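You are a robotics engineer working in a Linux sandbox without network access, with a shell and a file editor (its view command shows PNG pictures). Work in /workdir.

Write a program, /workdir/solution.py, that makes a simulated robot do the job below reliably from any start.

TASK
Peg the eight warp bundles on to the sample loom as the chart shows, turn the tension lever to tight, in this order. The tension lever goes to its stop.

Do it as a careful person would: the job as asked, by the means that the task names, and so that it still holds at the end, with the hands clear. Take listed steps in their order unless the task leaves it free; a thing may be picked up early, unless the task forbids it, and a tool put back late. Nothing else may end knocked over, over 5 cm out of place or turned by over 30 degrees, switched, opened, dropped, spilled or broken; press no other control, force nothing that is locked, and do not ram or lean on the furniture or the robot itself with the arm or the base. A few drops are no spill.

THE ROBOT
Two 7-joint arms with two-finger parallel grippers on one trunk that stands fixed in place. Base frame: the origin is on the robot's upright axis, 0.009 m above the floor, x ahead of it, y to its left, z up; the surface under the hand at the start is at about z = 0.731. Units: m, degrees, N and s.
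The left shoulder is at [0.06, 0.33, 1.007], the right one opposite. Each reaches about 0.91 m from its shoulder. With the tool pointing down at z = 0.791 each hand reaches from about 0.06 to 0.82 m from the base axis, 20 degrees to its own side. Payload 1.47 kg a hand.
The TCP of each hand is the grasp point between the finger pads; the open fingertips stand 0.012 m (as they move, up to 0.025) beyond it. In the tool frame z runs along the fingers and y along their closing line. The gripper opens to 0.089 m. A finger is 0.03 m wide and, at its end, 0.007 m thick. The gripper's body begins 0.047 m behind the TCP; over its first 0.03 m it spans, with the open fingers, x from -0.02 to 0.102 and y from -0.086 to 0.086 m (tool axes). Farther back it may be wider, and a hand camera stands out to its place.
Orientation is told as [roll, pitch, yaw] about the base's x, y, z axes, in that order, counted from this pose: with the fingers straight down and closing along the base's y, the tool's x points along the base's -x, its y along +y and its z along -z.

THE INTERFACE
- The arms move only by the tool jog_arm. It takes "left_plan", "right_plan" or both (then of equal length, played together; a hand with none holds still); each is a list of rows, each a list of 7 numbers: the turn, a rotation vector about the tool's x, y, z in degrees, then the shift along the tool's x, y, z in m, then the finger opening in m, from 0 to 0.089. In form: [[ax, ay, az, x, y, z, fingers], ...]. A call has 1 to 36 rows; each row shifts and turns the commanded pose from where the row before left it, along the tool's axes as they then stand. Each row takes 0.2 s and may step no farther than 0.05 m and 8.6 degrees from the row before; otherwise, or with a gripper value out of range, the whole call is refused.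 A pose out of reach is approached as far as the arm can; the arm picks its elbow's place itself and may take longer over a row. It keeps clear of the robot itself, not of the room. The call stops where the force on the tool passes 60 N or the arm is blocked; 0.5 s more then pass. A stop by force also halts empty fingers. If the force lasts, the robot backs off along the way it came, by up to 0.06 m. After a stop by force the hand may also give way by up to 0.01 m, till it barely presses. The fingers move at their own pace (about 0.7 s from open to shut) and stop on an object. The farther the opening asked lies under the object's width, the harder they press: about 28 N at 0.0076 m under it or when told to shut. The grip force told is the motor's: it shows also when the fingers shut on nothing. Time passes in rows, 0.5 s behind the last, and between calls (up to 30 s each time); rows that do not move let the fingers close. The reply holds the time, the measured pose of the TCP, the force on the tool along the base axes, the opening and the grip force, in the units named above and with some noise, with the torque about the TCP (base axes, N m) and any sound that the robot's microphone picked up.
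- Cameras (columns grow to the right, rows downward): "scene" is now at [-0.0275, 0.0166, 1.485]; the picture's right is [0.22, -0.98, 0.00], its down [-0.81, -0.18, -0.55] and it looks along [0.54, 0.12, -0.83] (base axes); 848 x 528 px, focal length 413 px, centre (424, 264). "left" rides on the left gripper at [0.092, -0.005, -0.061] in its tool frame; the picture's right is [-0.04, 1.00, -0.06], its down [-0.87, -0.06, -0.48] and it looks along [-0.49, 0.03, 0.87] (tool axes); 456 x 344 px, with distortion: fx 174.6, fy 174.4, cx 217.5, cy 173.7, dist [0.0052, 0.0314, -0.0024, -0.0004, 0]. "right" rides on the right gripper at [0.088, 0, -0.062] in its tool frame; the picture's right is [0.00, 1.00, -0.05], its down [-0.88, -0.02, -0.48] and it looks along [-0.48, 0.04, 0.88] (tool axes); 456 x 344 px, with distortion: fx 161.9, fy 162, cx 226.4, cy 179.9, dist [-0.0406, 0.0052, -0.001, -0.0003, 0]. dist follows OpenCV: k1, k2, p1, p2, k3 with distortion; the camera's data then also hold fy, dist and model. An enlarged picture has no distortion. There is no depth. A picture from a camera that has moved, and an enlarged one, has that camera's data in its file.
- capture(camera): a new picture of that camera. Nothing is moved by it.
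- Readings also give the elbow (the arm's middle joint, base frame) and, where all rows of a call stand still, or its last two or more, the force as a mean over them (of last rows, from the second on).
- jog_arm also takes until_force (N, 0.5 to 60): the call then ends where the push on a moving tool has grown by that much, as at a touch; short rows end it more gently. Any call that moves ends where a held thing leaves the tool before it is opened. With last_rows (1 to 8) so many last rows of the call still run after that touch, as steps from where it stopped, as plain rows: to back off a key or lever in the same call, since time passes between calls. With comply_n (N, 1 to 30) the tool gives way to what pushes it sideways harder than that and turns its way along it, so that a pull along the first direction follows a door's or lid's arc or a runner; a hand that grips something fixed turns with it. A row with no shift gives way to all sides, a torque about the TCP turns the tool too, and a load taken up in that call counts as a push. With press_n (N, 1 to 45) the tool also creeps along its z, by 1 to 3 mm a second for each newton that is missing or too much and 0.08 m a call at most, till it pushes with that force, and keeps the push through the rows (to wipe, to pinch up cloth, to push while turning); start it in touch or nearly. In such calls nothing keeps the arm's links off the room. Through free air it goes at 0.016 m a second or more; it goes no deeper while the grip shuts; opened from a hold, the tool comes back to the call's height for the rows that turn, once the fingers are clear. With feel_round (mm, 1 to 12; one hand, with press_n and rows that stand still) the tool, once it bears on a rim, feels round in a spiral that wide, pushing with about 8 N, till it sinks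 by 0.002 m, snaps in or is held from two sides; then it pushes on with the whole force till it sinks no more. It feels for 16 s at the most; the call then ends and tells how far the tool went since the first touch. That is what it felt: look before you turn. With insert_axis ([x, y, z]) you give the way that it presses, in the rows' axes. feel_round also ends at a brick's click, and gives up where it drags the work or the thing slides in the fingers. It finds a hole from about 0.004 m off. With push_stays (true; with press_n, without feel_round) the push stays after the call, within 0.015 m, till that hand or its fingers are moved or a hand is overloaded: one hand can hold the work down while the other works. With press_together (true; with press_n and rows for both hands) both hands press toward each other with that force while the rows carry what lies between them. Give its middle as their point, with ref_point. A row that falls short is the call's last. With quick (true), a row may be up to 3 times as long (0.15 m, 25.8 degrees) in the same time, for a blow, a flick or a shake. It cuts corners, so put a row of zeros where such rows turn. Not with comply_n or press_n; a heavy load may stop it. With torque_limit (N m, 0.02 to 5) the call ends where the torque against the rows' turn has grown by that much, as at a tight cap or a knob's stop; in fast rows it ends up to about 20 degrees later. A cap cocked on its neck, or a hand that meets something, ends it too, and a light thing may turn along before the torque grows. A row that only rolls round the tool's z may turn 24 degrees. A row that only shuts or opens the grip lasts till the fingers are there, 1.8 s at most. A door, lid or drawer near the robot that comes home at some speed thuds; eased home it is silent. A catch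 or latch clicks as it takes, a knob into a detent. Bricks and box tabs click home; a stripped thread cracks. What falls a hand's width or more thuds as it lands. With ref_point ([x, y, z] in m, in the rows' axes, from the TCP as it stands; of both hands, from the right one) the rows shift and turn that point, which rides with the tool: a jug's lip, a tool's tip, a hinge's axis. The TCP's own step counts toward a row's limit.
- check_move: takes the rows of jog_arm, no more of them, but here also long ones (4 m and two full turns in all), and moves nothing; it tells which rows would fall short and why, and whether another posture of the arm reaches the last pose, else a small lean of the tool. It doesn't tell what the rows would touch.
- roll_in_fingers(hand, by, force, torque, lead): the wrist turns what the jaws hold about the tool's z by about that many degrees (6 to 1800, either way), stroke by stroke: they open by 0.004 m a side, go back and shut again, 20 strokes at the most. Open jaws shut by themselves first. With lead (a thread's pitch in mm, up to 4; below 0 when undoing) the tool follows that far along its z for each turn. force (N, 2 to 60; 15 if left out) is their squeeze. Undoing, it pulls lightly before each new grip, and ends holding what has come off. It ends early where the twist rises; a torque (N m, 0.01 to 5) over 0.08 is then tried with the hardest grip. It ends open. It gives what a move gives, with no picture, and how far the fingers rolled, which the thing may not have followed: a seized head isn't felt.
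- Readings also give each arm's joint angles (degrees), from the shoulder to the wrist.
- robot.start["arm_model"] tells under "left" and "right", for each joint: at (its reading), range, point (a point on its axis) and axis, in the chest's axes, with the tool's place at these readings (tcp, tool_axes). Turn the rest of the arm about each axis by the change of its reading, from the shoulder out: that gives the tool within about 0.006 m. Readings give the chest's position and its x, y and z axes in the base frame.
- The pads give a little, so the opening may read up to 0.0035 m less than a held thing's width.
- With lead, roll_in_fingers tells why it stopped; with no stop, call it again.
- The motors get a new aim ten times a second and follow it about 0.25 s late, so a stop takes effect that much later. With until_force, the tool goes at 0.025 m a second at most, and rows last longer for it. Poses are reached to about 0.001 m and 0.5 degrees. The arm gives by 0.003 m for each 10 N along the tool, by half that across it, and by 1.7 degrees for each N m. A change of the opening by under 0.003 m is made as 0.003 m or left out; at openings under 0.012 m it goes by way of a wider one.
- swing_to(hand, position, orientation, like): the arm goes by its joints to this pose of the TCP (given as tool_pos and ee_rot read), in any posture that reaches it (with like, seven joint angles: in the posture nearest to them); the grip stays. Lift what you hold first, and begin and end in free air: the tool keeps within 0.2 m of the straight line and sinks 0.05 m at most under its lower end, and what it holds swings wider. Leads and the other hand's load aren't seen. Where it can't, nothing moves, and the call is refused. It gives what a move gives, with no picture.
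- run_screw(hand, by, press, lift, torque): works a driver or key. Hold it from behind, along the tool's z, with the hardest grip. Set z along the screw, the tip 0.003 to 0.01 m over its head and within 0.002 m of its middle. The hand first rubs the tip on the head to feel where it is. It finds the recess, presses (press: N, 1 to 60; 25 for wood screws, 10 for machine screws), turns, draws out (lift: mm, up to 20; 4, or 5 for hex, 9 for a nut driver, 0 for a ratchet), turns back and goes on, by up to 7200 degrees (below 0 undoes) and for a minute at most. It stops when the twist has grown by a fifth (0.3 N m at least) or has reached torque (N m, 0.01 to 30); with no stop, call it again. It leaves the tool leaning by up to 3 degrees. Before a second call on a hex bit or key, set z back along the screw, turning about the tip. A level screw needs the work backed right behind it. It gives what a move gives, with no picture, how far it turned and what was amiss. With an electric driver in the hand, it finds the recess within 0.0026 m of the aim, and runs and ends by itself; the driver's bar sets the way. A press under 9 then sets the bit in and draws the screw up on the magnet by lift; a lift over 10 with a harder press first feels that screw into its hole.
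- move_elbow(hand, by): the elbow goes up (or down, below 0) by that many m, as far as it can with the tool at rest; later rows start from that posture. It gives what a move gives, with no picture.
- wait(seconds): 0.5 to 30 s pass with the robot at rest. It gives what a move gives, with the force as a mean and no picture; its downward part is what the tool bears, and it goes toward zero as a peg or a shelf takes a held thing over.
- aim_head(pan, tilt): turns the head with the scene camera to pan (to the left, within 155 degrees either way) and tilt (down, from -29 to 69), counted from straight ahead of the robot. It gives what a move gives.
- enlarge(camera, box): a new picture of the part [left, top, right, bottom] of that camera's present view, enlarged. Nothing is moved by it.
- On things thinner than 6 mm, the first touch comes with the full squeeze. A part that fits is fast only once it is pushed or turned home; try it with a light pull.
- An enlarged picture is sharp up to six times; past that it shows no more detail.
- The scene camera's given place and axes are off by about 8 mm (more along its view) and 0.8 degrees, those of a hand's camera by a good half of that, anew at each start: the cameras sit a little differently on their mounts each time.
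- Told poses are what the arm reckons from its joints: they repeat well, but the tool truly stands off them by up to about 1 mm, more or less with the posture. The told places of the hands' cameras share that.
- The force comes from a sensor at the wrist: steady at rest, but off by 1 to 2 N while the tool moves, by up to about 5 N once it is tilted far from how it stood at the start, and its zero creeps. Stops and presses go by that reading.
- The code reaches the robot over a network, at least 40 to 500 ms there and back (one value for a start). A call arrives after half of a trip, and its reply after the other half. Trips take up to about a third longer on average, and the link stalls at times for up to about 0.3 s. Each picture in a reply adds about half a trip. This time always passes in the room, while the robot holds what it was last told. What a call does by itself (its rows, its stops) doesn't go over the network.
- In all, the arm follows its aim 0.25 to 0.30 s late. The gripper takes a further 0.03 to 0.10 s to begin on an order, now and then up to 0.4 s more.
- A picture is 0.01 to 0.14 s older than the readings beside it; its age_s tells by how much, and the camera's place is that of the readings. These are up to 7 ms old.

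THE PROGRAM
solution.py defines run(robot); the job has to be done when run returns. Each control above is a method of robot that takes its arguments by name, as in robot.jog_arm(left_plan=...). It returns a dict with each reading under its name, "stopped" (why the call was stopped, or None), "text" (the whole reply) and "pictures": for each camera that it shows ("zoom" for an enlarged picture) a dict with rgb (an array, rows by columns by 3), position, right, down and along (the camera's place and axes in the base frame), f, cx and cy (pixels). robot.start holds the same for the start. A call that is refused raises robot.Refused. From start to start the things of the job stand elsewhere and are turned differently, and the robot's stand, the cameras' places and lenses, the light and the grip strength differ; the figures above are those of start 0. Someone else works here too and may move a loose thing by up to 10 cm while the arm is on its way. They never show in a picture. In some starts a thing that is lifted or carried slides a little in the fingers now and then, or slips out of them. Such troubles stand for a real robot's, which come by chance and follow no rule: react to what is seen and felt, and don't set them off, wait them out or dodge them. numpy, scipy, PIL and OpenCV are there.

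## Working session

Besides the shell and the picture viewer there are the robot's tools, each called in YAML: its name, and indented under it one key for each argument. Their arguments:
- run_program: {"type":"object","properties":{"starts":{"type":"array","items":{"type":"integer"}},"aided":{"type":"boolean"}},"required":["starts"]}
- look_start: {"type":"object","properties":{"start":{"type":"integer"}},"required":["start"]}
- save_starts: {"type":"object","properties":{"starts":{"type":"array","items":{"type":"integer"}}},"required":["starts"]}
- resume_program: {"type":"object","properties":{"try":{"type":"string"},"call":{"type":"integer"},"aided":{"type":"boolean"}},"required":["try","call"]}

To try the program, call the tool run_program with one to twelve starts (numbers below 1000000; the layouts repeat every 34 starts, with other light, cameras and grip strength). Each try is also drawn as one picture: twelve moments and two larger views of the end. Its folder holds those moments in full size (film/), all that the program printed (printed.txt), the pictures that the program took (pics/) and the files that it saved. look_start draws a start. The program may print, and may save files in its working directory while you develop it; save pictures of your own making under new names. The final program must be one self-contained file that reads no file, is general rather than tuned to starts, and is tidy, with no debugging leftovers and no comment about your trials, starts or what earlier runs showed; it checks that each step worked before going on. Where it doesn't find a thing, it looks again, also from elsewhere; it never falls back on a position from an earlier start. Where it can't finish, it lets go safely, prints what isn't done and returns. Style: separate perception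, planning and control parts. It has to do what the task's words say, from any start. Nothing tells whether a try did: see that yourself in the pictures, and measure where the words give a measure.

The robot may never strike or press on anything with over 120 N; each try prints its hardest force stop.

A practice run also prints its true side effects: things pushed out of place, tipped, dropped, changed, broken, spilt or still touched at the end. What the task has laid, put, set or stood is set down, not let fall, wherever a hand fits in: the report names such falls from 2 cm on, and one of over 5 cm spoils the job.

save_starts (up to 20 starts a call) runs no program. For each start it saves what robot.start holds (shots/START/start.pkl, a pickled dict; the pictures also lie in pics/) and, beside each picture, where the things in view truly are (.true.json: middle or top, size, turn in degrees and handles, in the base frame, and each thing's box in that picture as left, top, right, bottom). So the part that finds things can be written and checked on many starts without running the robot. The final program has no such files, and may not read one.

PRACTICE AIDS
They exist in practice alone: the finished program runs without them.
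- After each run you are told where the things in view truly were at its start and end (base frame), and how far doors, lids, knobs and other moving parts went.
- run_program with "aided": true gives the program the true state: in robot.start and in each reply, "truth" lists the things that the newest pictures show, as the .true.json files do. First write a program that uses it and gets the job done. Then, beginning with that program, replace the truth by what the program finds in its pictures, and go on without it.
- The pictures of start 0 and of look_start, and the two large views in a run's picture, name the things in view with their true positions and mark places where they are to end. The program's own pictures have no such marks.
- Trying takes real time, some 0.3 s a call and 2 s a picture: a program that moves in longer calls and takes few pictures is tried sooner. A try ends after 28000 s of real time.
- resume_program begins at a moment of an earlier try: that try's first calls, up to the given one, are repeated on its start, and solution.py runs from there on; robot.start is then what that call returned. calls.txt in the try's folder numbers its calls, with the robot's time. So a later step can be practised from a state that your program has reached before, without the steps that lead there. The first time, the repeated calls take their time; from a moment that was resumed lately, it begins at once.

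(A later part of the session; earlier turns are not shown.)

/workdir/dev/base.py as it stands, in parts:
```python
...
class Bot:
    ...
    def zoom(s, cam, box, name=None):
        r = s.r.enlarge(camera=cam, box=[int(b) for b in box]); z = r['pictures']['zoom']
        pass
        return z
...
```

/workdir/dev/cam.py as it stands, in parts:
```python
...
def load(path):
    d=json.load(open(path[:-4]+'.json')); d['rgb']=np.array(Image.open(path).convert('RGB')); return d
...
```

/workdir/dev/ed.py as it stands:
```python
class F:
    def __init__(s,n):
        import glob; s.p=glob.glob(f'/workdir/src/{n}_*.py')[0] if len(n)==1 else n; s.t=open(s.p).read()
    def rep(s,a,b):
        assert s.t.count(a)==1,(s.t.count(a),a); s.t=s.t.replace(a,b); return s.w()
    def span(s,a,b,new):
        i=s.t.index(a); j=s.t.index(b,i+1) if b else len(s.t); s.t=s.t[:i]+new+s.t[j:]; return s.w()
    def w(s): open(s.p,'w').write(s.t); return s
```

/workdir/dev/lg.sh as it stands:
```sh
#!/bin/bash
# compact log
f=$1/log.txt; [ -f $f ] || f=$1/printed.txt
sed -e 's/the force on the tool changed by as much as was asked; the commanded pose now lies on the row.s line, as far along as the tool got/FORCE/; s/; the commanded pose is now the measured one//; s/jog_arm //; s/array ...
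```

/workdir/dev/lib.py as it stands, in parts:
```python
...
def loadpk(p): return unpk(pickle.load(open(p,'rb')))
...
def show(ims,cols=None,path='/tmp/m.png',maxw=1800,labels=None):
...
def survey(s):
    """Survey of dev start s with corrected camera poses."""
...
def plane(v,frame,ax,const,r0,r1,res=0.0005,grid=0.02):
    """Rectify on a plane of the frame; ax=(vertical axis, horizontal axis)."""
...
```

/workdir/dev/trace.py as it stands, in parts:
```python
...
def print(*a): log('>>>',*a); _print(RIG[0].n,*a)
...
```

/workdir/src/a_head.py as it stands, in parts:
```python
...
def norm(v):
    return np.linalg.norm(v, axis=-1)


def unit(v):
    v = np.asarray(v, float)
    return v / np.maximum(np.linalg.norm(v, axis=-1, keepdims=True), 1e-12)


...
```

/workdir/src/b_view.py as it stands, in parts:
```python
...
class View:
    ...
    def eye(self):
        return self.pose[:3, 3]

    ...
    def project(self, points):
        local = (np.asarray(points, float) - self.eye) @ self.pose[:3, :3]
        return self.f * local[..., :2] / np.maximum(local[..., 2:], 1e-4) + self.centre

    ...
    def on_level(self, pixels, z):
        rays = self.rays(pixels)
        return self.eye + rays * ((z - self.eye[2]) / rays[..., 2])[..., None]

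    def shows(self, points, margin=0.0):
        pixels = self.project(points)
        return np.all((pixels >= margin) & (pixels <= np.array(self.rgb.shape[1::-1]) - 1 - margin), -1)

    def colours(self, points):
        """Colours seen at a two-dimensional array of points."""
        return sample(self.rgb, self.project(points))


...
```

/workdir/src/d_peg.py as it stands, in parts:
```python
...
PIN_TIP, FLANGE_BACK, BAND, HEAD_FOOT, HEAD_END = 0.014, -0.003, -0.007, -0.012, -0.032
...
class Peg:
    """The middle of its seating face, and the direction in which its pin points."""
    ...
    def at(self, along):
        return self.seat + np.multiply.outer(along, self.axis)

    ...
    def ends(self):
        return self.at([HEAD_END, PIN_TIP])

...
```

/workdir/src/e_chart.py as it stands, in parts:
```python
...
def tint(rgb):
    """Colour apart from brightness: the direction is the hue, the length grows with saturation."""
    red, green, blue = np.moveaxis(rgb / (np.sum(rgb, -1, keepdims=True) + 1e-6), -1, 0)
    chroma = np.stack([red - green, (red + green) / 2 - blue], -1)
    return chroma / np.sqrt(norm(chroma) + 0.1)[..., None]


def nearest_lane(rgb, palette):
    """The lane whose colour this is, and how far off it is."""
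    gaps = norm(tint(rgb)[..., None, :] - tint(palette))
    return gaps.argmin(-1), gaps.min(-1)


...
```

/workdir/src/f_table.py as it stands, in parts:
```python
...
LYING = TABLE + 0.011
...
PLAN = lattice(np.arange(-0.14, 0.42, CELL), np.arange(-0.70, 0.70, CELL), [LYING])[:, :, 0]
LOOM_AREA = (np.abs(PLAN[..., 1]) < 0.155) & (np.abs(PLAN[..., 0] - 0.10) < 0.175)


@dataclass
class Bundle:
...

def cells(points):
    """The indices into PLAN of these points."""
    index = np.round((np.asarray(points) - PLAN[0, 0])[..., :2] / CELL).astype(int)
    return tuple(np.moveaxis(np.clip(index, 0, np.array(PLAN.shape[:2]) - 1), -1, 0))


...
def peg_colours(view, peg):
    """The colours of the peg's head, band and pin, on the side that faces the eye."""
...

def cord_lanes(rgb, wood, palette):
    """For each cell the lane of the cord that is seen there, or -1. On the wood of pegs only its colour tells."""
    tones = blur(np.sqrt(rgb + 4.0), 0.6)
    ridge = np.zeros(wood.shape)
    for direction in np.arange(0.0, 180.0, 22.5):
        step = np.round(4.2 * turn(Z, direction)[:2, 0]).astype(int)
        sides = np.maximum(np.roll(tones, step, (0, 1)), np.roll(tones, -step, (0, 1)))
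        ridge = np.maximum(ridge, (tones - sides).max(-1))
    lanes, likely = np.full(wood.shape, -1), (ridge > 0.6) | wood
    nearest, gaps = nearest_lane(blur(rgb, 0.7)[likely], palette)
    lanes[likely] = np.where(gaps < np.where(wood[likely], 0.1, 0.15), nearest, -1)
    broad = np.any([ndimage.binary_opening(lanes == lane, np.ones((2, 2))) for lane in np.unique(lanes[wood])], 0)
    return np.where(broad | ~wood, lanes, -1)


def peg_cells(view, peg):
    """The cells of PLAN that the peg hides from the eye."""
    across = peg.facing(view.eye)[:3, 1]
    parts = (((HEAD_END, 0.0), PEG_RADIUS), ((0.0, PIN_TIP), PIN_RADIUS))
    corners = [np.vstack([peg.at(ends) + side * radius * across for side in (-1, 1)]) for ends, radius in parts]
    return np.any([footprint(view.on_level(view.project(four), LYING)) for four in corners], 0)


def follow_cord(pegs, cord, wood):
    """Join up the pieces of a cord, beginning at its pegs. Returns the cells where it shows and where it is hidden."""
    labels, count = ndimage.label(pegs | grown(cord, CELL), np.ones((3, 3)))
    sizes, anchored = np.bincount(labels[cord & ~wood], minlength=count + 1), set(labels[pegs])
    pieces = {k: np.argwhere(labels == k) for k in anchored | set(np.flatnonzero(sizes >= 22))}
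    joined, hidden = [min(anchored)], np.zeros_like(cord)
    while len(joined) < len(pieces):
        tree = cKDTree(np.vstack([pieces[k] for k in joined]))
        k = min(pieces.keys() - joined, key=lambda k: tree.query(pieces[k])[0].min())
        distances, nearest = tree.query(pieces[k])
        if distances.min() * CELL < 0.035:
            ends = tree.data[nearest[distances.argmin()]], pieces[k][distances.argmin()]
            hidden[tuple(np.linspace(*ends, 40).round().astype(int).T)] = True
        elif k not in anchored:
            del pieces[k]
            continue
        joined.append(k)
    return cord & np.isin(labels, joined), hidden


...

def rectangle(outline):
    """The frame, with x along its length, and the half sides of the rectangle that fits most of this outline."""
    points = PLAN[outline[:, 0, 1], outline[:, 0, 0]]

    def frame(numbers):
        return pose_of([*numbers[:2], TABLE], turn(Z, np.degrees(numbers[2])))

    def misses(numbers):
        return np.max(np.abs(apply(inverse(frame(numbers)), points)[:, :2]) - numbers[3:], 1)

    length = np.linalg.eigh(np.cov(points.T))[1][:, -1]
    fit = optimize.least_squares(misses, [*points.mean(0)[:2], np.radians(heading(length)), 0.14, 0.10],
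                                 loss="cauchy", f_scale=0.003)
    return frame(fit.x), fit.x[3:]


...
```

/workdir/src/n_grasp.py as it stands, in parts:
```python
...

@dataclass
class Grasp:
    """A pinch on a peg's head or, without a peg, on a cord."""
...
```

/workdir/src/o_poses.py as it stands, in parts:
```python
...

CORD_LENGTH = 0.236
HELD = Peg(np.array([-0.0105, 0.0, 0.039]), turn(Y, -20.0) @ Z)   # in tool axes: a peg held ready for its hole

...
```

View /tmp/m.png

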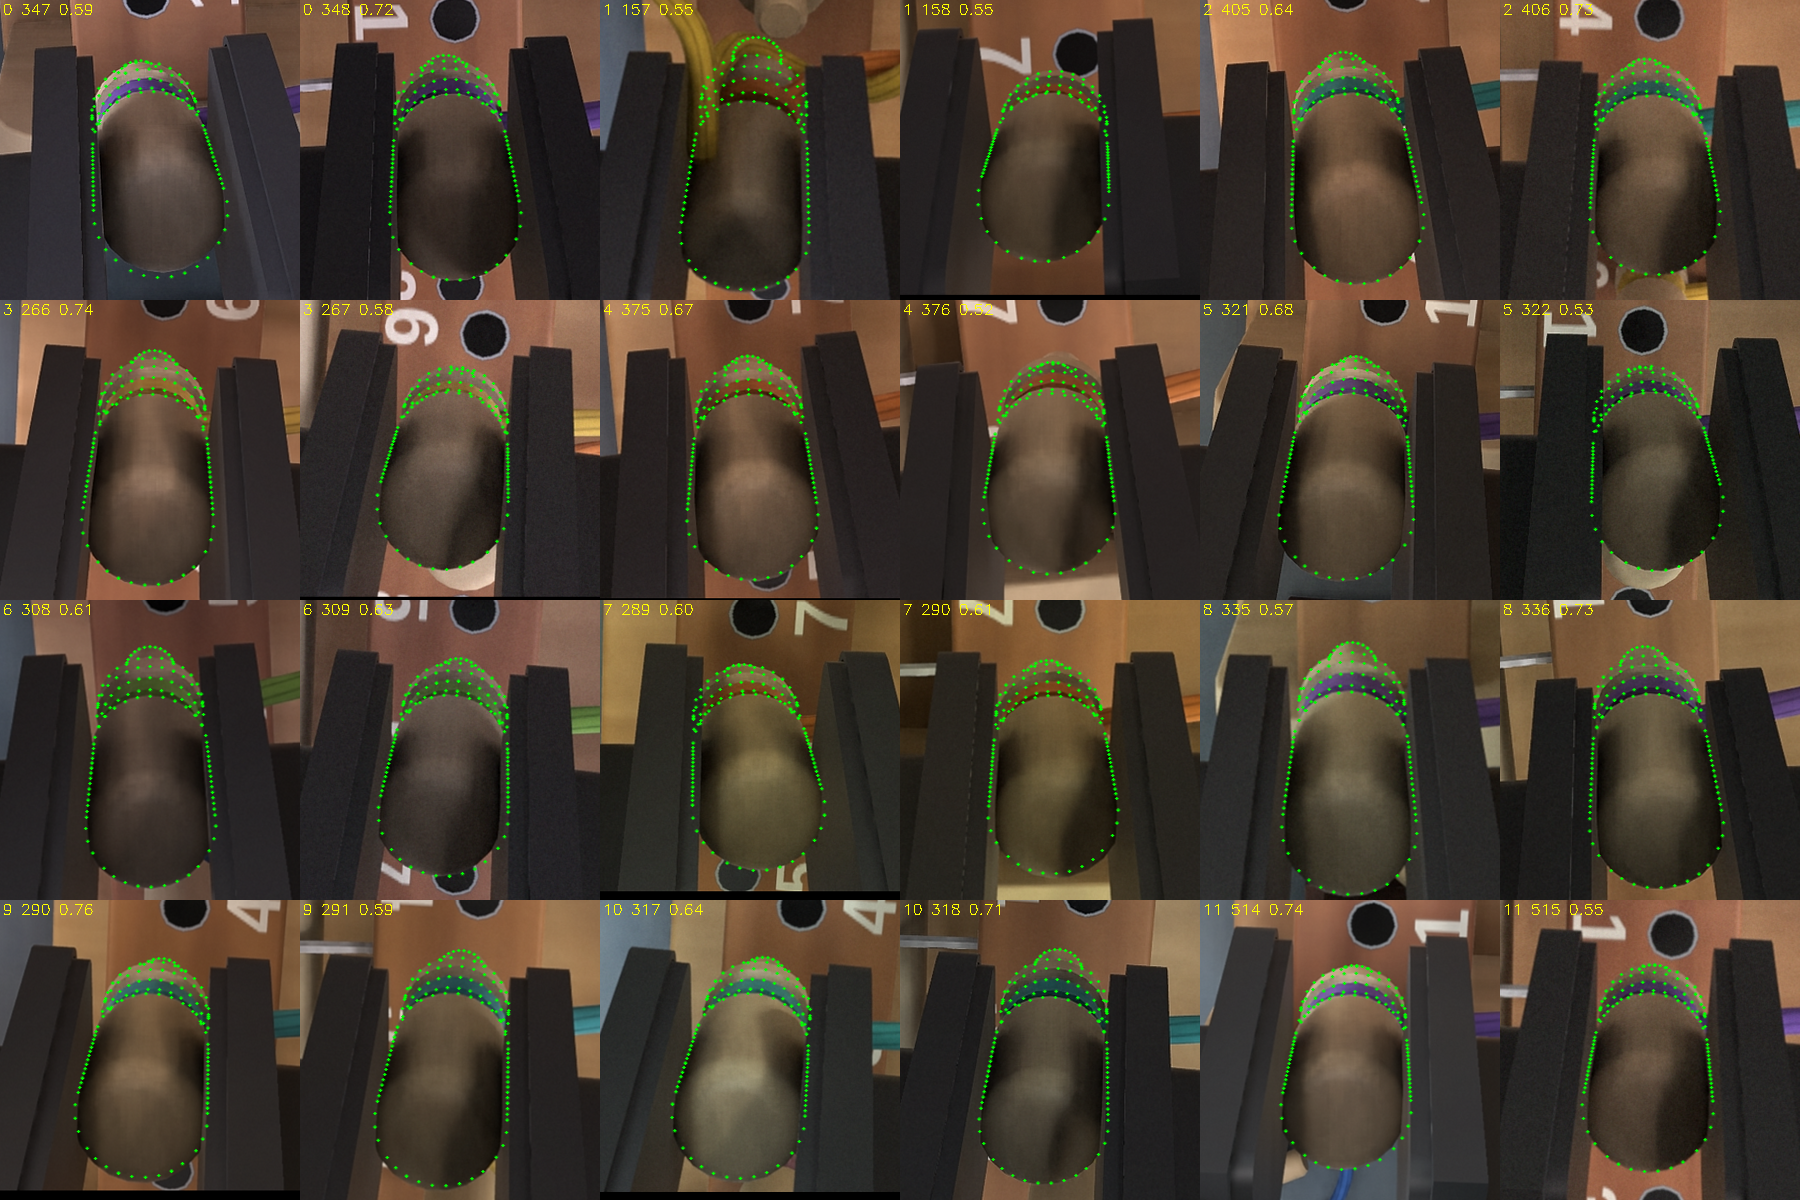

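save_starts:
  starts: [34,37]

```text
shots/34: start.pkl, pics/000_scene.true.json, pics/000_right.true.json, pics/000_left.true.json
shots/37: start.pkl, pics/000_scene.true.json, pics/000_right.true.json, pics/000_left.true.json
```

```bash
cd /workdir
for s in 34 37; do python3 -c "
import json,glob
for f in glob.glob('shots/$s/pics/*scene.true.json'):
    d=json.load(open(f)); d=d if isinstance(d,list) else d.get('things',d); print([ (t.get('middle')) for t in d][:6])"; done
cat > /tmp/a.py <<'EOF'
exec(open('/workdir/dev/lib.py').read())
ims=[];labs=[]
for s,n,x,y in ((3,820,.3,-.13),(4,1310,.19,-.15),(5,800,.28,-.42),(10,1010,.03,.19),(11,1170,.28,.19),(11,1170,-.02,-.23),(0,690,.1,.18),(6,840,-.05,-.45)):
    best=None
    for f in sorted(glob.glob(f'/workdir/runs/019_start{s}/d_*survey.pkl')):
        k=int(os.path.basename(f)[2:6])
        if n<=k<n+66:
            v=loadpk(f)[0]; p=np.array([x,y,LYING]); d=norm(v.eye-p)
            if v.shows(p,30) and (best is None or d<best[0]): best=(d,v,k)
    ims.append(plane(best[1],np.eye(4),(0,1),LYING,(x-.11,x+.11),(y-.11,y+.11),0.0005,0.05)); labs.append(f'      {s} {best[2]}')
show(ims,4,labels=labs)
EOF
rm -f /tmp/m.png; python3 /tmp/a.py
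```

```text
[None, None, None, None, None, None]
[None, None, None, None, None, None]
```

View /tmp/m.png

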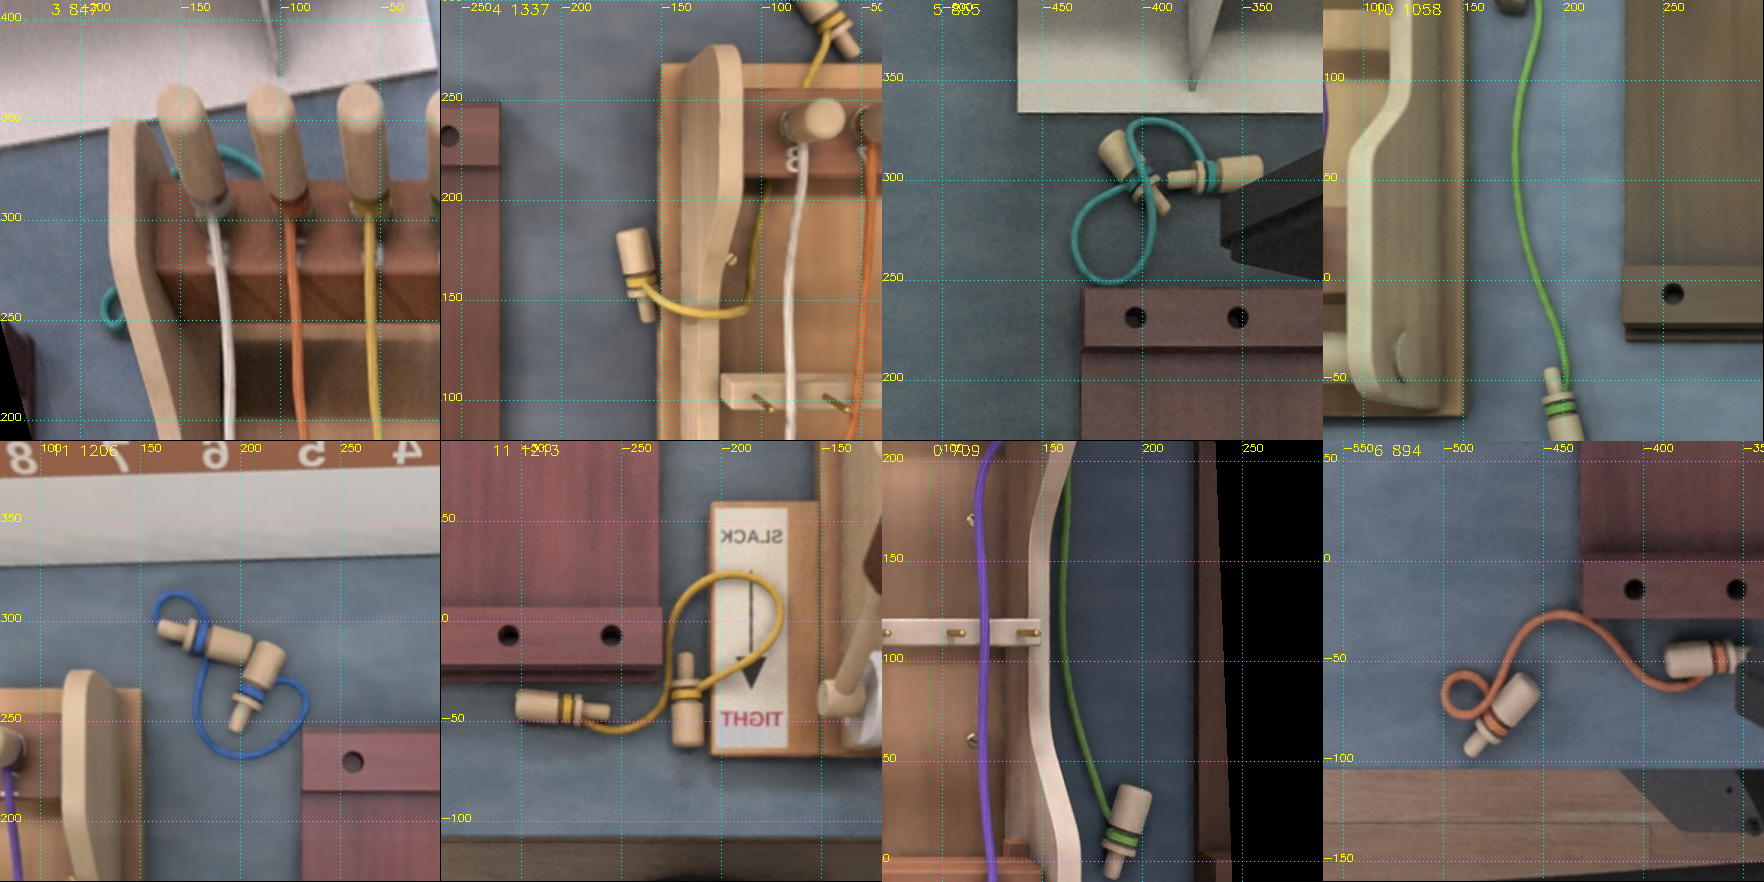

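```bash
cd /workdir && for s in 34 37; do python3 -c "
import json,glob
d=json.load(open('shots/$s/pics/000_scene.true.json')); print(str(d)[:900])"; done; ls shots; for s in 0 1; do bash dev/lg.sh runs/019_start$s | grep -E "survey|CHOOSE|laid|! lift|>>>" | sed 's/ t=[0-9]*//' | cut -c1-150| head -12; done; grep -c "laid down" runs/019_start*/log.txt
```

```text
{'time_s': 0.0, 'things': [{'name': 'warp bundle', 'centre': [0.52, 0.492, 0.74], 'corners': [[0.563, 0.603, 0.744], [0.563, 0.603, 0.744], [0.477, 0.38, 0.738], [0.477, 0.38, 0.738]], 'top_z': 0.744}, {'name': 'warp peg', 'centre': [0.561, 0.601, 0.744], 'size': [0.016, 0.016, 0.047], 'yaw': 130.0, 'tilt': 90, 'foot_top_z': [0.735, 0.754]}, {'name': 'warp peg', 'centre': [0.479, 0.382, 0.738], 'size': [0.016, 0.016, 0.047], 'yaw': -54.0, 'tilt': 90, 'foot_top_z': [0.729, 0.748]}, {'name': 'warp bundle', 'centre': [0.532, -0.129, 0.74], 'corners': [[0.532, -0.014, 0.738], [0.532, -0.014, 0.738], [0.5, -0.219, 0.744], [0.53, -0.216, 0.739]], 'top_z': 0.744, 'box': [184, 326, 228, 342]}, {'name': 'warp peg', 'centre': [0.502, -0.217, 0.744], 'size': [0.016, 0.016, 0.047], 'yaw': 134.0, 'tilt': 90, 'foot_top_z': [0.735, 0.754], 'box': [215, 335, 223, 346]}, {'name': 'warp peg', 'centre': [0
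{'time_s': 0.0, 'things': [{'name': 'warp bundle', 'centre': [0.582, 0.537, 0.753], 'corners': [[0.623, 0.481, 0.758], [0.587, 0.613, 0.752], [0.557, 0.609, 0.747], [0.588, 0.467, 0.753]], 'top_z': 0.759}, {'name': 'warp peg', 'centre': [0.622, 0.478, 0.758], 'size': [0.016, 0.016, 0.047], 'yaw': -19.0, 'tilt': 90, 'foot_top_z': [0.749, 0.768], 'box': [146, 212, 152, 220]}, {'name': 'warp peg', 'centre': [0.587, 0.611, 0.752], 'size': [0.016, 0.016, 0.047], 'yaw': 0.0, 'tilt': 90, 'foot_top_z': [0.743, 0.762]}, {'name': 'warp bundle', 'centre': [0.573, -0.279, 0.752], 'corners': [[0.661, -0.29, 0.757], [0.614, -0.249, 0.753], [0.531, -0.286, 0.753], [0.512, -0.353, 0.752]], 'top_z': 0.757, 'box': [246, 312, 283, 348]}, {'name': 'warp peg', 'centre': [0.51, -0.353, 0.752], 'size': [0.016, 0.016, 0.047], 'yaw': -92.0, 'tilt': 90, 'foot_top_z': [0.743, 0.762], 'box': [246, 346, 262, 357]}, 
0
1
10
11
2
3
34
37
4
5
6
7
8
9
[34] survey {6: (2, ''), 3: (2, {1}), 5: (2, ''), 1: (2, {6})}
[41] survey {7: (2, ''), 2: (2, {0, 7}), 4: (2, ''), 0: (2, {7})}
[41] CHOOSE right lane 5 peg 0.12 [-0.0616 -0.2898 -0.049 ] [ 0. 0. -1.]
[133] survey {6: (2, ''), 3: (2, {1}), 1: (2, {6})}
[133] CHOOSE left lane 7 peg 1.44 [ 0.1444 0.4967 -0.049 ] [ 0. 0. -1.]
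[303] survey {0: (2, ''), 2: (2, {0}), 4: (2, '')}
[303] CHOOSE left lane 0 peg 1.23 [ 0.134 0.4245 -0.043 ] [ 0. 0. -1.]
[411] survey {2: (2, ''), 4: (2, '')}
[411] CHOOSE left lane 2 peg 1.07 [ 0.0646 0.3659 -0.043 ] [ 0. 0. -1.]
[416] >>> Trying again: the fingers met something on their way down.
[431] survey {6: (2, ''), 3: (2, {1}), 1: (2, {6})}
[438] survey {2: (2, ''), 4: (2, '')}
[34] survey {3: (2, {5}), 6: (2, ''), 5: (2, {1, 6}), 1: (2, {3, 5}), 7: (0, '')}
[41] survey {7: (2, ''), 0: (2, {4, 7}), 4: (2, ''), 2: (2, '')}
[41] CHOOSE right lane 6 peg 1.25 [ 0.2819 -0.3018 -0.048 ] [ 0. 0. -1.]
[199] survey {3: (1, {1, 7}), 1: (2, {3}), 7: (1, {1})}
[207] survey {2: (1, ''), 4: (1, ''), 5: (0, ''), 6: (0, ''), 7: (0, '')}
[214] survey {5: (0, ''), 6: (0, '')}
[214] CHOOSE left lane 7 peg 0.03 [ 0.1034 0.401 -0.043 ] [ 0. 0. -1.]
[299] survey {3: (1, {1, 7}), 1: (2, {3}), 7: (1, {1})}
[307] survey {0: (2, {4}), 4: (2, ''), 2: (2, '')}
[313] survey {2: (1, ''), 4: (1, ''), 5: (0, ''), 6: (0, ''), 7: (0, '')}
[313] CHOOSE left lane 4 peg 0.07 [ 0.0357 0.2562 -0.043 ] [ 0. 0. -1.]
[425] survey {0: (2, ''), 2: (2, '')}
runs/019_start0/log.txt:0
runs/019_start1/log.txt:2
runs/019_start10/log.txt:2
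runs/019_start11/log.txt:1
runs/019_start2/log.txt:1
runs/019_start3/log.txt:0
runs/019_start4/log.txt:3
runs/019_start5/log.txt:0
runs/019_start6/log.txt:3
runs/019_start7/log.txt:1
runs/019_start8/log.txt:2
runs/019_start9/log.txt:1
```

```bash
cd /workdir && cat > /tmp/a.py <<'EOF'
exec(open('/workdir/dev/lib.py').read())
ims=[];labs=[]
for s,k,x,y in ((0,431,.12,-.21),(1,34,.12,-.34)):
    v=loadpk(f'/workdir/runs/019_start{s}/d_{k:04d}_survey.pkl')[0]
    ims.append(plane(v,np.eye(4),(0,1),LYING,(x-.09,x+.09),(y-.09,y+.09),0.0004,0.5)); labs.append(f'{s} {k}')
    a,b=((500,575),(45,130))[s]
    fs=[f for f in sorted(glob.glob(f'/workdir/runs/019_start{s}/d_*peg_*.pkl')) if a<=int(os.path.basename(f)[2:6])<=b+5]
    for f in [fs[1],fs[len(fs)//2],fs[-1]]:
        v=loadpk(f)[0]; q=450/max(v.rgb.shape); ims.append(cv2.resize(v.rgb,None,fx=q,fy=q,interpolation=cv2.INTER_AREA)); labs.append(f[-20:])
show(ims,4,labels=labs)
EOF
rm -f /tmp/m.png; python3 /tmp/a.py;  bash dev/lg.sh runs/019_start1 | sed 's/ t=[0-9]*//' | awk '{n=substr($1,2)+0} n>=41&&n<=156' | grep -v "seek seek" | cut -c1-180;  bash dev/lg.sh runs/019_start2 | sed 's/ t=[0-9]*//' | awk '{n=substr($1,2)+0} n>=175&&n<=190'| cut -c1-180
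```

```text
[41] survey {7: (2, ''), 0: (2, {4, 7}), 4: (2, ''), 2: (2, '')}
[41] CHOOSE right lane 6 peg 1.25 [ 0.2819 -0.3018 -0.048 ] [ 0. 0. -1.]
[46] seek look_again 0.79 [ 0.2736 -0.275 -0.067 ] [-0.29 0.96 -0.02] gap 1.3
[49] pinched 0.0156 1.25 [0.0049 0.0013 0.0195] [ 0.4 -0.3 0. ]
[117] catch left 0.0156 length 0.236 [ 15. 29. 18. 108. 141. 110. 35.]
[121] let_hang right 0.0597
[130] catch right 0.016 length 0.236 [ 10. 26. 7. 125. 153. 144. 52.]
[132] seek inspect 0.71 [-0.0067 -0. 0.0417] [-0.16 0.01 0.99] gap 7.3
[133] seek inspect 0.8 [-0.0157 0.0003 0.0375] [-0.47 0. 0.88] gap 7.4
[133] inspect [156.4784 87.4679 39.0725] [(11, ([-0.2, -0. , 1.7])), (8, ([-2.4, 0. , -0.2]))]
[133] LANE 6 [('left', (0.23), 0), ('right', (0.0), 0)]
[137] hole None
[138] hole None
[139] ! astray bring_over left [0.0038 0.001 0.0106] [ 0.7596 0.532 -0.3661] [ 18.4 31.7 1.5 90.1 9.3 53.5 -68.5] t: 294.2|left_tool_pos: [0.6414, 0.0936, 0.876]|left_ee_rot: [-0.7
[140] ! astray peg_on left [-0.0033 -0.0019 -0.0098] [-0.7 -0.5 0.0031] [ 19.4 21.1 2.3 91.3 8. 63.5 -64.9] t: 296.7|left_tool_pos: [0.6033, 0.087, 0.9643]|left_ee_rot: [0.0, 9.1, 
[142] seek inspect 0.76 [-0.0071 0.0001 0.0423] [-0.16 0. 0.99] gap 7.2
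[143] seek inspect 0.82 [-0.0159 -0.0001 0.038 ] [-0.47 0. 0.88] gap 7.4
[143] inspect [205.4707 117.2355 57.9143] [(11, ([-0.7, 0. , 2.2])), (8, ([-2.5, -0. , 0.3]))]
[143] LANE 6 [('left', (0.23), 0), ('right', (0.0), 0)]
[147] hole None
[148] hole None
[149] ! astray bring_over left [0.0052 0.0002 0.0139] [0.9948 0.4191 0.0282] [ 20.1 31.8 -0.4 89.3 10.2 54.3 -69.2] t: 314.5|left_tool_pos: [0.6429, 0.0924, 0.88]|left_ee_rot: [-1.
[150] ! astray peg_on left [-0.0033 -0.0004 -0.0132] [-1. -0.5 0.0044] [ 21.1 21.3 0.2 90.9 8.7 63.8 -65.6] t: 317.0|left_tool_pos: [0.6046, 0.0874, 0.9645]|left_ee_rot: [0.0, 8.9,
[152] seek inspect 0.73 [-0.0059 0.0001 0.0422] [-0.12 0.01 0.99] gap 8.6
[153] seek inspect 0.8 [-0.0157 0. 0.0377] [-0.47 0. 0.88] gap 7.4
[153] inspect [202.828 116.3754 57.1891] [(13, ([-0.3, 0. , 2. ])), (8, ([-2.3, 0. , -0. ]))]
[153] LANE 6 [('left', (0.23), 0), ('right', (0.0), 0)]
[176] survey {3: (2, ''), 5: (2, ''), 1: (2, {5})}
[176] CHOOSE right lane 3 peg 0.39 [ 0.0711 -0.2186 -0.0407] [-0.02 0.12 -0.99]
[179] seek look_again 0.89 [ 0.0567 -0.2173 -0.0639] [-0.98 -0.18 -0.01] gap 5.6
[185] pinched 0.0156 1.58 [-0.0037 -0.0013 0.0174] [ 1.3 -3.2 -0.1]
[186] ! lift row 3 (right hand): FORCE [] [(0.026, ([-0.6, -0.2, 0.1])), (0.0156, ([-2.5, -2.9, 6.7]))]
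[188] ! lift row 18 (right hand): FORCE [] [(0.026, ([-0.6, -0.1, -0.1])), (0.0156, ([ 0.2, -1.7, 0.5]))]
[189] >>> Trying again: the bundle is caught on something.
```

View /tmp/m.png

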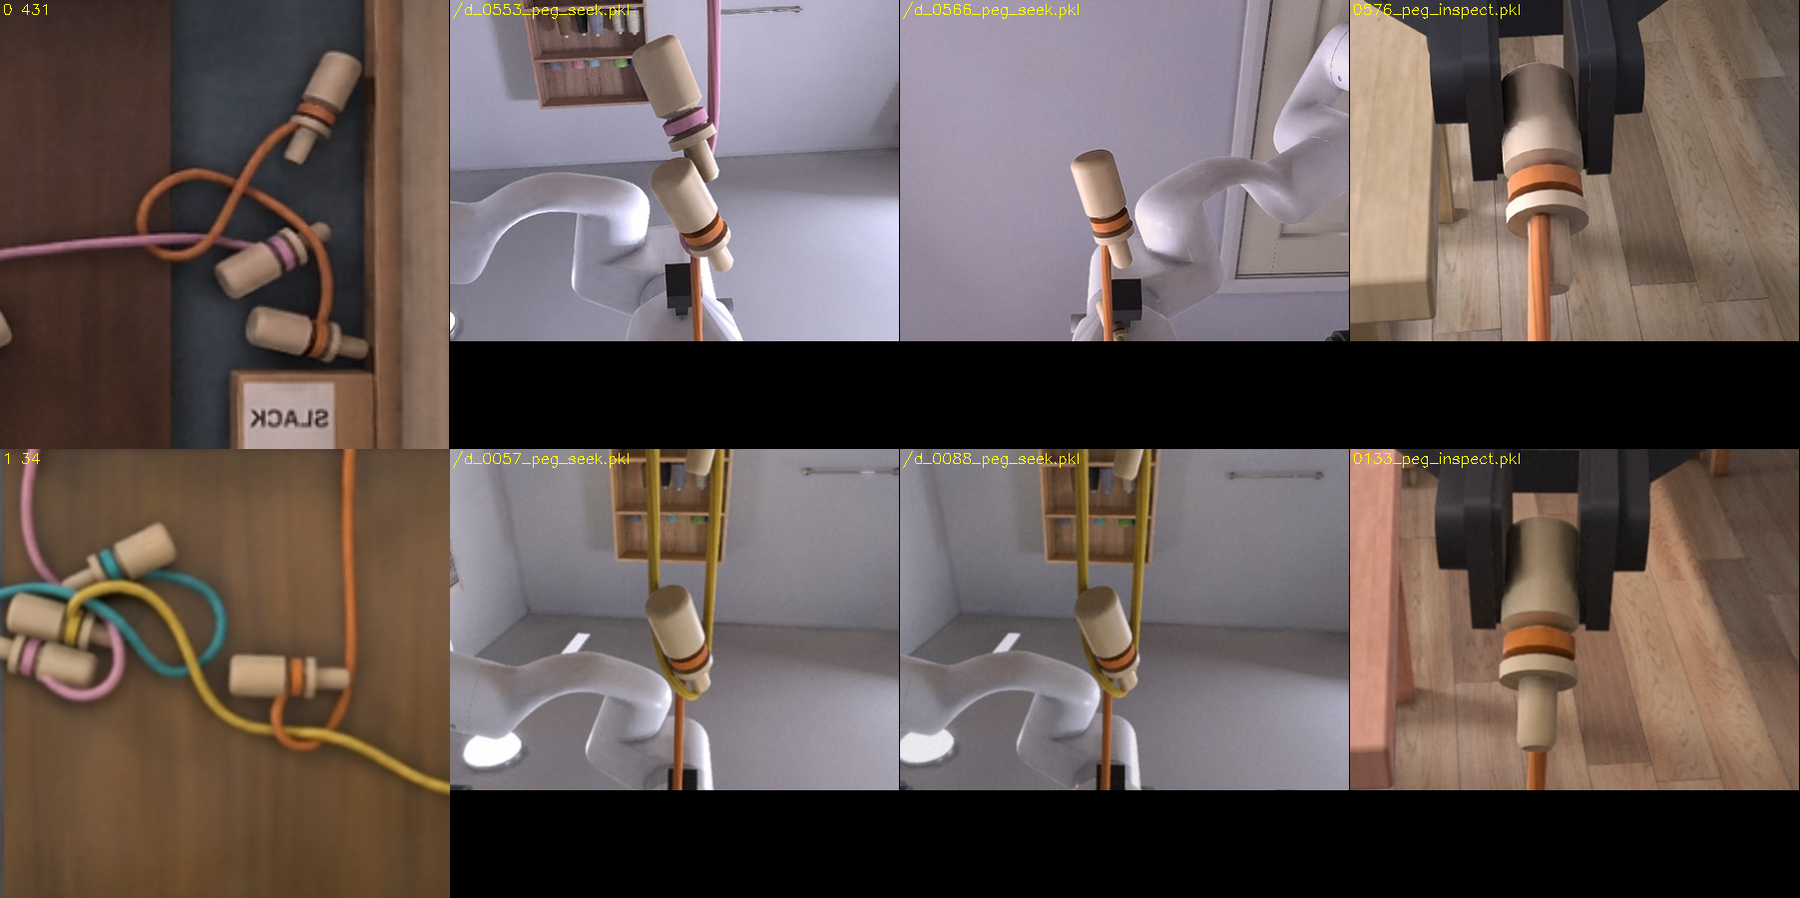

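```bash
cd /workdir
for s in 0 1 2 3 4 5 6 7 8 9 10 11; do bash dev/lg.sh runs/019_start$s | grep '\] !' | sed "s/ t=[0-9]*//; s/^/$s /" ; done > /tmp/stops.txt; cut -d' ' -f3- /tmp/stops.txt | sed 's/row [0-9]* ([a-z]* hand): //; s/ \[(.*//; s/\(astray [a-z_]*\).*/\1/' | sort | uniq -c | sort -rn; grep -E "left the|leaves|thud|astray (h|l|p|c|s)|bring_over row|lay_down" /tmp/stops.txt | cut -c1-200 | head -30; for s in 0 1 2 3 4 5 6 7 8 9 10 11; do echo -n "$s:$(grep -c '\] catch' runs/019_start$s/log.txt)/$(grep -c '\] LANE' runs/019_start$s/log.txt) "; done
```

```text
    164 ! push_home None ['heard: snap']
     70 ! pinch FORCE []
     60 ! press_down FORCE []
     53 ! enter FORCE []
     29 ! enter it sank and bears again, or is held from two sides []
     23 ! let_hang FORCE []
     10 ! astray enter
      9 ! enter it sank and bears again, or is held from two sides ['heard: snap']
      7 ! lay_down FORCE []
      6 ! astray peg_on
      2 ! relax None ['heard: snap']
      2 ! lift FORCE []
      2 ! astray bring_over
      1 ! push_home the arm was blocked []
      1 ! peg_on None ['heard: pop']
      1 ! bring_over FORCE []
      1 ! astray pass_to
      1 ! astray let_hang
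0 [215] ! astray peg_on right [-0.0091 0.0023 -0.0069] [ 1.3651 -0.2005 0.0927] [ 17.5 15.7 26.6 125.5 18. 28.3 -64. ] t: 395.9|left_tool_pos: [0.6514, 0.0741, 0.8437]|left_ee_rot: [0.0, 25.7, 90.4]|l
1 [140] ! astray peg_on left [-0.0033 -0.0019 -0.0098] [-0.7 -0.5 0.0031] [ 19.4 21.1 2.3 91.3 8. 63.5 -64.9] t: 296.7|left_tool_pos: [0.6033, 0.087, 0.9643]|left_ee_rot: [0.0, 9.1, 97.0]|left_force: 
1 [150] ! astray peg_on left [-0.0033 -0.0004 -0.0132] [-1. -0.5 0.0044] [ 21.1 21.3 0.2 90.9 8.7 63.8 -65.6] t: 317.0|left_tool_pos: [0.6046, 0.0874, 0.9645]|left_ee_rot: [0.0, 8.9, 96.6]|left_force:
1 [671] ! lay_down row 8 (right hand): FORCE [] [(0.026, ([-0.8, -0.9, 0. ])), (0.0027, ([-0.6, -0.5, 0.2]))]
6 [342] ! astray peg_on right [-0.0077 0.0008 -0.005 ] [ 0.9344 -0.5007 -0.09 ] [ 11.4 17.4 44.7 126.6 3.2 26.2 -43.7] t: 610.4|left_tool_pos: [0.5676, 0.1483, 0.8573]|left_ee_rot: [-0.4, 17.4, 93.8]|
6 [460] ! lay_down row 9 (right hand): FORCE [] [(0.0296, ([ 0.4, 0.5, -0.1])), (0.0029, ([ 0.6, -0.4, 1.5]))]
6 [930] ! lay_down row 9 (right hand): FORCE [] [(0.0887, ([0.4, 0.3, 0.4])), (0.0032, ([-0.1, -0.5, 0.7]))]
6 [965] ! lay_down row 9 (right hand): FORCE [] [(0.0887, ([0.7, 0.2, 0.3])), (0.0029, ([-0.1, 0.1, -0.2]))]
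8 [521] ! lay_down row 8 (right hand): FORCE [] [(0.0889, ([-0.8, 0.3, -0.6])), (0.0033, ([-1.3, -0.6, 1.9]))]
9 [762] ! astray pass_to left [-0.0031 -0.001 0.0087] [ 0. -0.7846 0.771 ] [12.9 2.6 18.4 95.8 95.1 59.1 79.1] t: 1438.2|left_tool_pos: [0.4916, -0.1286, 1.3152]|left_ee_rot: [135.5, -88.9, 134.5]|lef
9 [766] ! astray let_hang left [ 0.0024 0.0019 -0.0083] [-0.2018 0.621 -0.807 ] [ 7.7 -3.5 13. 103.8 95.3 69.9 78.3] t: 1446.5|left_tool_pos: [0.4936, -0.0577, 1.305]|left_ee_rot: [144.7, -89.3, 125.3
9 [781] ! bring_over row 5 (left hand): FORCE [] [(0.0163, ([-4.1, -0.4, -1.3])), (0.016, ([ 4.3, -0.1, -0.5]))]
10 [453] ! astray peg_on right [-0.0025 -0.0063 -0.0077] [ 0.3321 -0.9977 0.6502] [ 5.7 20.8 17.5 115.8 23.4 38.4 -85.1] t: 865.3|left_tool_pos: [0.3182, -0.0557, 0.8476]|left_ee_rot: [-0.5, 18.4, 87.
10 [771] ! lay_down row 9 (left hand): FORCE [] [(0.0023, ([-1.1, 0.5, 0. ])), (0.0304, ([0.5, 0.2, 0.2]))]
11 [314] ! lay_down row 9 (right hand): FORCE [] [(0.0888, ([-0.1, 0.4, 0.4])), (0.0032, ([0.5, 0.1, 2.9]))]
11 [547] ! astray peg_on right [-0.0019 -0.0034 -0.0073] [ 0.6895 -0.797 0.2873] [ 43.7 39.4 11. 88. 12.6 38.6 -51.2] t: 924.5|left_tool_pos: [0.6731, 0.2555, 0.8479]|left_ee_rot: [-0.2, 19.5, 93.3]|l
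0:14/7 1:14/9 2:16/8 3:14/7 4:14/7 5:14/7 6:17/8 7:16/9 8:16/8 9:16/9 10:15/7 11:12/6 
```

```bash
cd /workdir && cp -r src /tmp/src_019 && python3 - <<'EOF'
exec(open('dev/ed.py').read())
f=F('f')
f.span('@dataclass\nclass Bundle','def cells(','''CORD_LENGTH, CORD_RADIUS, CORD_STEP = 0.236, 0.0025, 0.004


@dataclass
class Bundle:
    """One bundle: its pegs that are seen, points along its cord, which of these show, and the lanes that lie across it."""
    lane: int
    pegs: list
    cord: np.ndarray
    shows: np.ndarray
    under: set


''')
f.rep('''< 0.175)


CORD_LENGTH''','''< 0.175)
CORD_LENGTH''')
f.span('def cord_lanes(','def peg_cells(','')
f.span('def follow_cord(','def rectangle(','''def cord_evidence(view, colour, points, directions):
    """How much it looks (0 to 1) as if a cord of this colour ran through each of these points in its direction."""
    across = np.cross(Z, directions)[:, None] * CORD_RADIUS * np.array([-1.8, 1.8, -0.4, 0.0, 0.4])[:, None]
    rgb = view.colours(points[:, None] + across) + 4.0
    likeness = np.exp(-(norm(tint(rgb[:, 2:]) - tint(colour)) / 0.17) ** 2).mean(1)
    contrast = np.sqrt(rgb[:, 2:].mean(1, keepdims=True)) - np.sqrt(rgb[:, :2])
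    return likeness * np.clip(norm(contrast) / 1.8 * np.where(contrast.max(-1) > 0.0, 1.0, 0.25), 0.0, 1.0).mean(1)


def trace_cord(view, colour, ends, hidden):
    """The likeliest smooth line of a cord's length from the first end, and to the second if there is one."""
    bends = np.radians([0, -6, 6, -14, 14, -24, 24, -36, 36])
    angles = np.radians(np.arange(0.0, 360.0, 10.0))
    lines, scores, finished = np.tile(ends[0], (len(angles), 1, 1)), np.zeros(len(angles)), []
    for to_go in np.arange(1.02 * CORD_LENGTH, 0.0, -CORD_STEP):
        parents, bend = np.divmod(np.arange(len(angles) * len(bends)), len(bends))
        angles = angles[parents] + bends[bend]
        directions = np.column_stack([np.cos(angles), np.sin(angles), 0 * angles])
        points = lines[parents, -1] + CORD_STEP * directions
        evidence = np.maximum(cord_evidence(view, colour, points, directions), 0.4 * hidden[cells(points)])
        scores = scores[parents] + evidence - 0.45 - 0.9 * bends[bend] ** 2
        short = norm(points - ends[-1]) * (len(ends) > 1)
        order = np.argsort(np.maximum(short - to_go, 0.0) / 0.001 - scores)
        places = np.column_stack([points[:, :2] / 0.002, angles % (2 * np.pi) / 0.25]).round() @ [1e6, 1e2, 1.0]
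        kept = order[np.sort(np.unique(places[order], return_index=True)[1])[:1500]]
        lines, angles, scores = np.hstack([lines[parents[kept]], points[kept, None]]), angles[kept], scores[kept]
        if to_go < 0.04:
            finals = scores - short[kept] / 0.001 - 30.0 * to_go
            finished.append((finals.max(), lines[finals.argmax()]))
    return max(finished, key=lambda line: line[0])[1]


def lies_across(view, top, bottom, palette, bottom_pegs):
    """Whether the cord of one bundle is seen to pass over the cord or a peg of another."""
    def fine(cord):
        return ndimage.zoom(cord, (8, 1), order=1, mode="nearest")[16:-16]

    points = fine(top.cord)
    crossings, count = ndimage.label(cKDTree(fine(bottom.cord)).query(points)[0] < 0.001)
    lanes, gaps = nearest_lane(view.colours(points[None])[0], palette[[bottom.lane, top.lane]])
    return (np.sum(top.shows & bottom_pegs[cells(top.cord)]) > 2
            or np.any(ndimage.mean(lanes * (gaps < 0.2), crossings, np.arange(count) + 1) > 0.5))


def find_bundles(view, pegs, palette):
    """Sort the pegs by their bands' colours and follow their cords, as they seem to lie on the level of PLAN."""
    lanes, gaps = nearest_lane(np.reshape([peg_colours(view, peg)[1] for peg in pegs], (-1, 3)), palette)
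    pairs = {int(lane): [pegs[k] for k in np.argsort(gaps) if lanes[k] == lane][:2] for lane in lanes}
    bodies = {lane: np.any([peg_cells(view, peg) for peg in pair], 0) for lane, pair in pairs.items()}
    hidden, bundles = np.any([~view.shows(PLAN), *bodies.values()], 0), []
    for lane, pair in pairs.items():
        cord = trace_cord(view, palette[lane], view.on_level(view.project([peg.at(BAND) for peg in pair]), LYING), hidden)
        shows = cord_evidence(view, palette[lane], cord, unit(np.gradient(cord, axis=0))) > 0.45
        bundles.append(Bundle(lane, pair, cord, shows, set()))
    for top, bottom in itertools.permutations(bundles, 2):
        if lies_across(view, top, bottom, palette, bodies[bottom.lane]):
            bottom.under.add(top.lane)
    return bundles


''')
F('o').rep('CORD_LENGTH = 0.236\n','')
EOF
cat > dev/e_table.py <<'EOF'
exec(open('/workdir/dev/lib.py').read())
ims=[];labs=[]
def scene(s):
    fn=f'/tmp/sc{s}.pkl'
    if not os.path.exists(fn):
        fs=sorted(glob.glob(f'/workdir/runs/019_start{s}/d_*survey.pkl'))[:2]; return [loadpk(f) for f in fs]
for s in [int(a) for a in sys.argv[1:]]:
    for (v,pegs,pal,g),y in zip(scene(s),(-.33,.33)):
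        pegs=[Peg(*p) for p in pegs]; t0=time.time()
        B=find_bundles(v,pegs,pal/g)
        print(s,y,{b.lane:(len(b.pegs),len(b.cord),int(b.shows.sum()),b.under or '') for b in B},f'{time.time()-t0:.1f}s')
        res=0.00075; x1=.34; y0=y-.225
        im=plane(v,np.eye(4),(0,1),LYING,(-.11,x1),(y0,y0+.45),res,5)
        for b in B:
            for p,sh in zip(b.cord,b.shows): cv2.circle(im,(int(round((p[1]-y0)/res)),int(round((x1-p[0])/res))),1,(0,0,0) if sh else (255,0,0),-1)
            p=b.pegs[0].at(HEAD_END); cv2.putText(im,f"{b.lane}{'<'+str(list(b.under)) if b.under else ''}",(int((p[1]-y0)/res),int((x1-p[0])/res)),0,0.5,(255,255,0),1)
        ims.append(im); labs.append(s)
show(ims,3,labels=labs)
EOF
rm -f /tmp/m.png; python3 dev/e_table.py 0 1 8
```

```text
0 -0.33 {6: (2, 60, 58, {1}), 3: (2, 59, 57, {1}), 5: (2, 62, 26, ''), 1: (2, 60, 54, {6})} 2.7s
0 0.33 {7: (2, 59, 57, ''), 2: (2, 59, 51, {0, 7}), 4: (2, 60, 51, ''), 0: (2, 61, 55, '')} 2.6s
1 -0.33 {3: (2, 59, 49, {5}), 6: (2, 59, 57, {5}), 5: (2, 59, 56, {1, 6}), 1: (2, 58, 48, {5})} 2.7s
1 0.33 {7: (2, 60, 57, ''), 0: (2, 60, 51, {7}), 4: (2, 61, 55, ''), 2: (2, 60, 54, '')} 2.7s
8 -0.33 {1: (2, 60, 57, ''), 3: (2, 59, 54, ''), 6: (2, 59, 55, ''), 5: (2, 57, 57, {1})} 2.7s
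8 0.33 {4: (2, 59, 49, {0, 2}), 2: (2, 58, 43, {7}), 7: (2, 60, 55, ''), 0: (2, 62, 30, {4})} 2.7s
```

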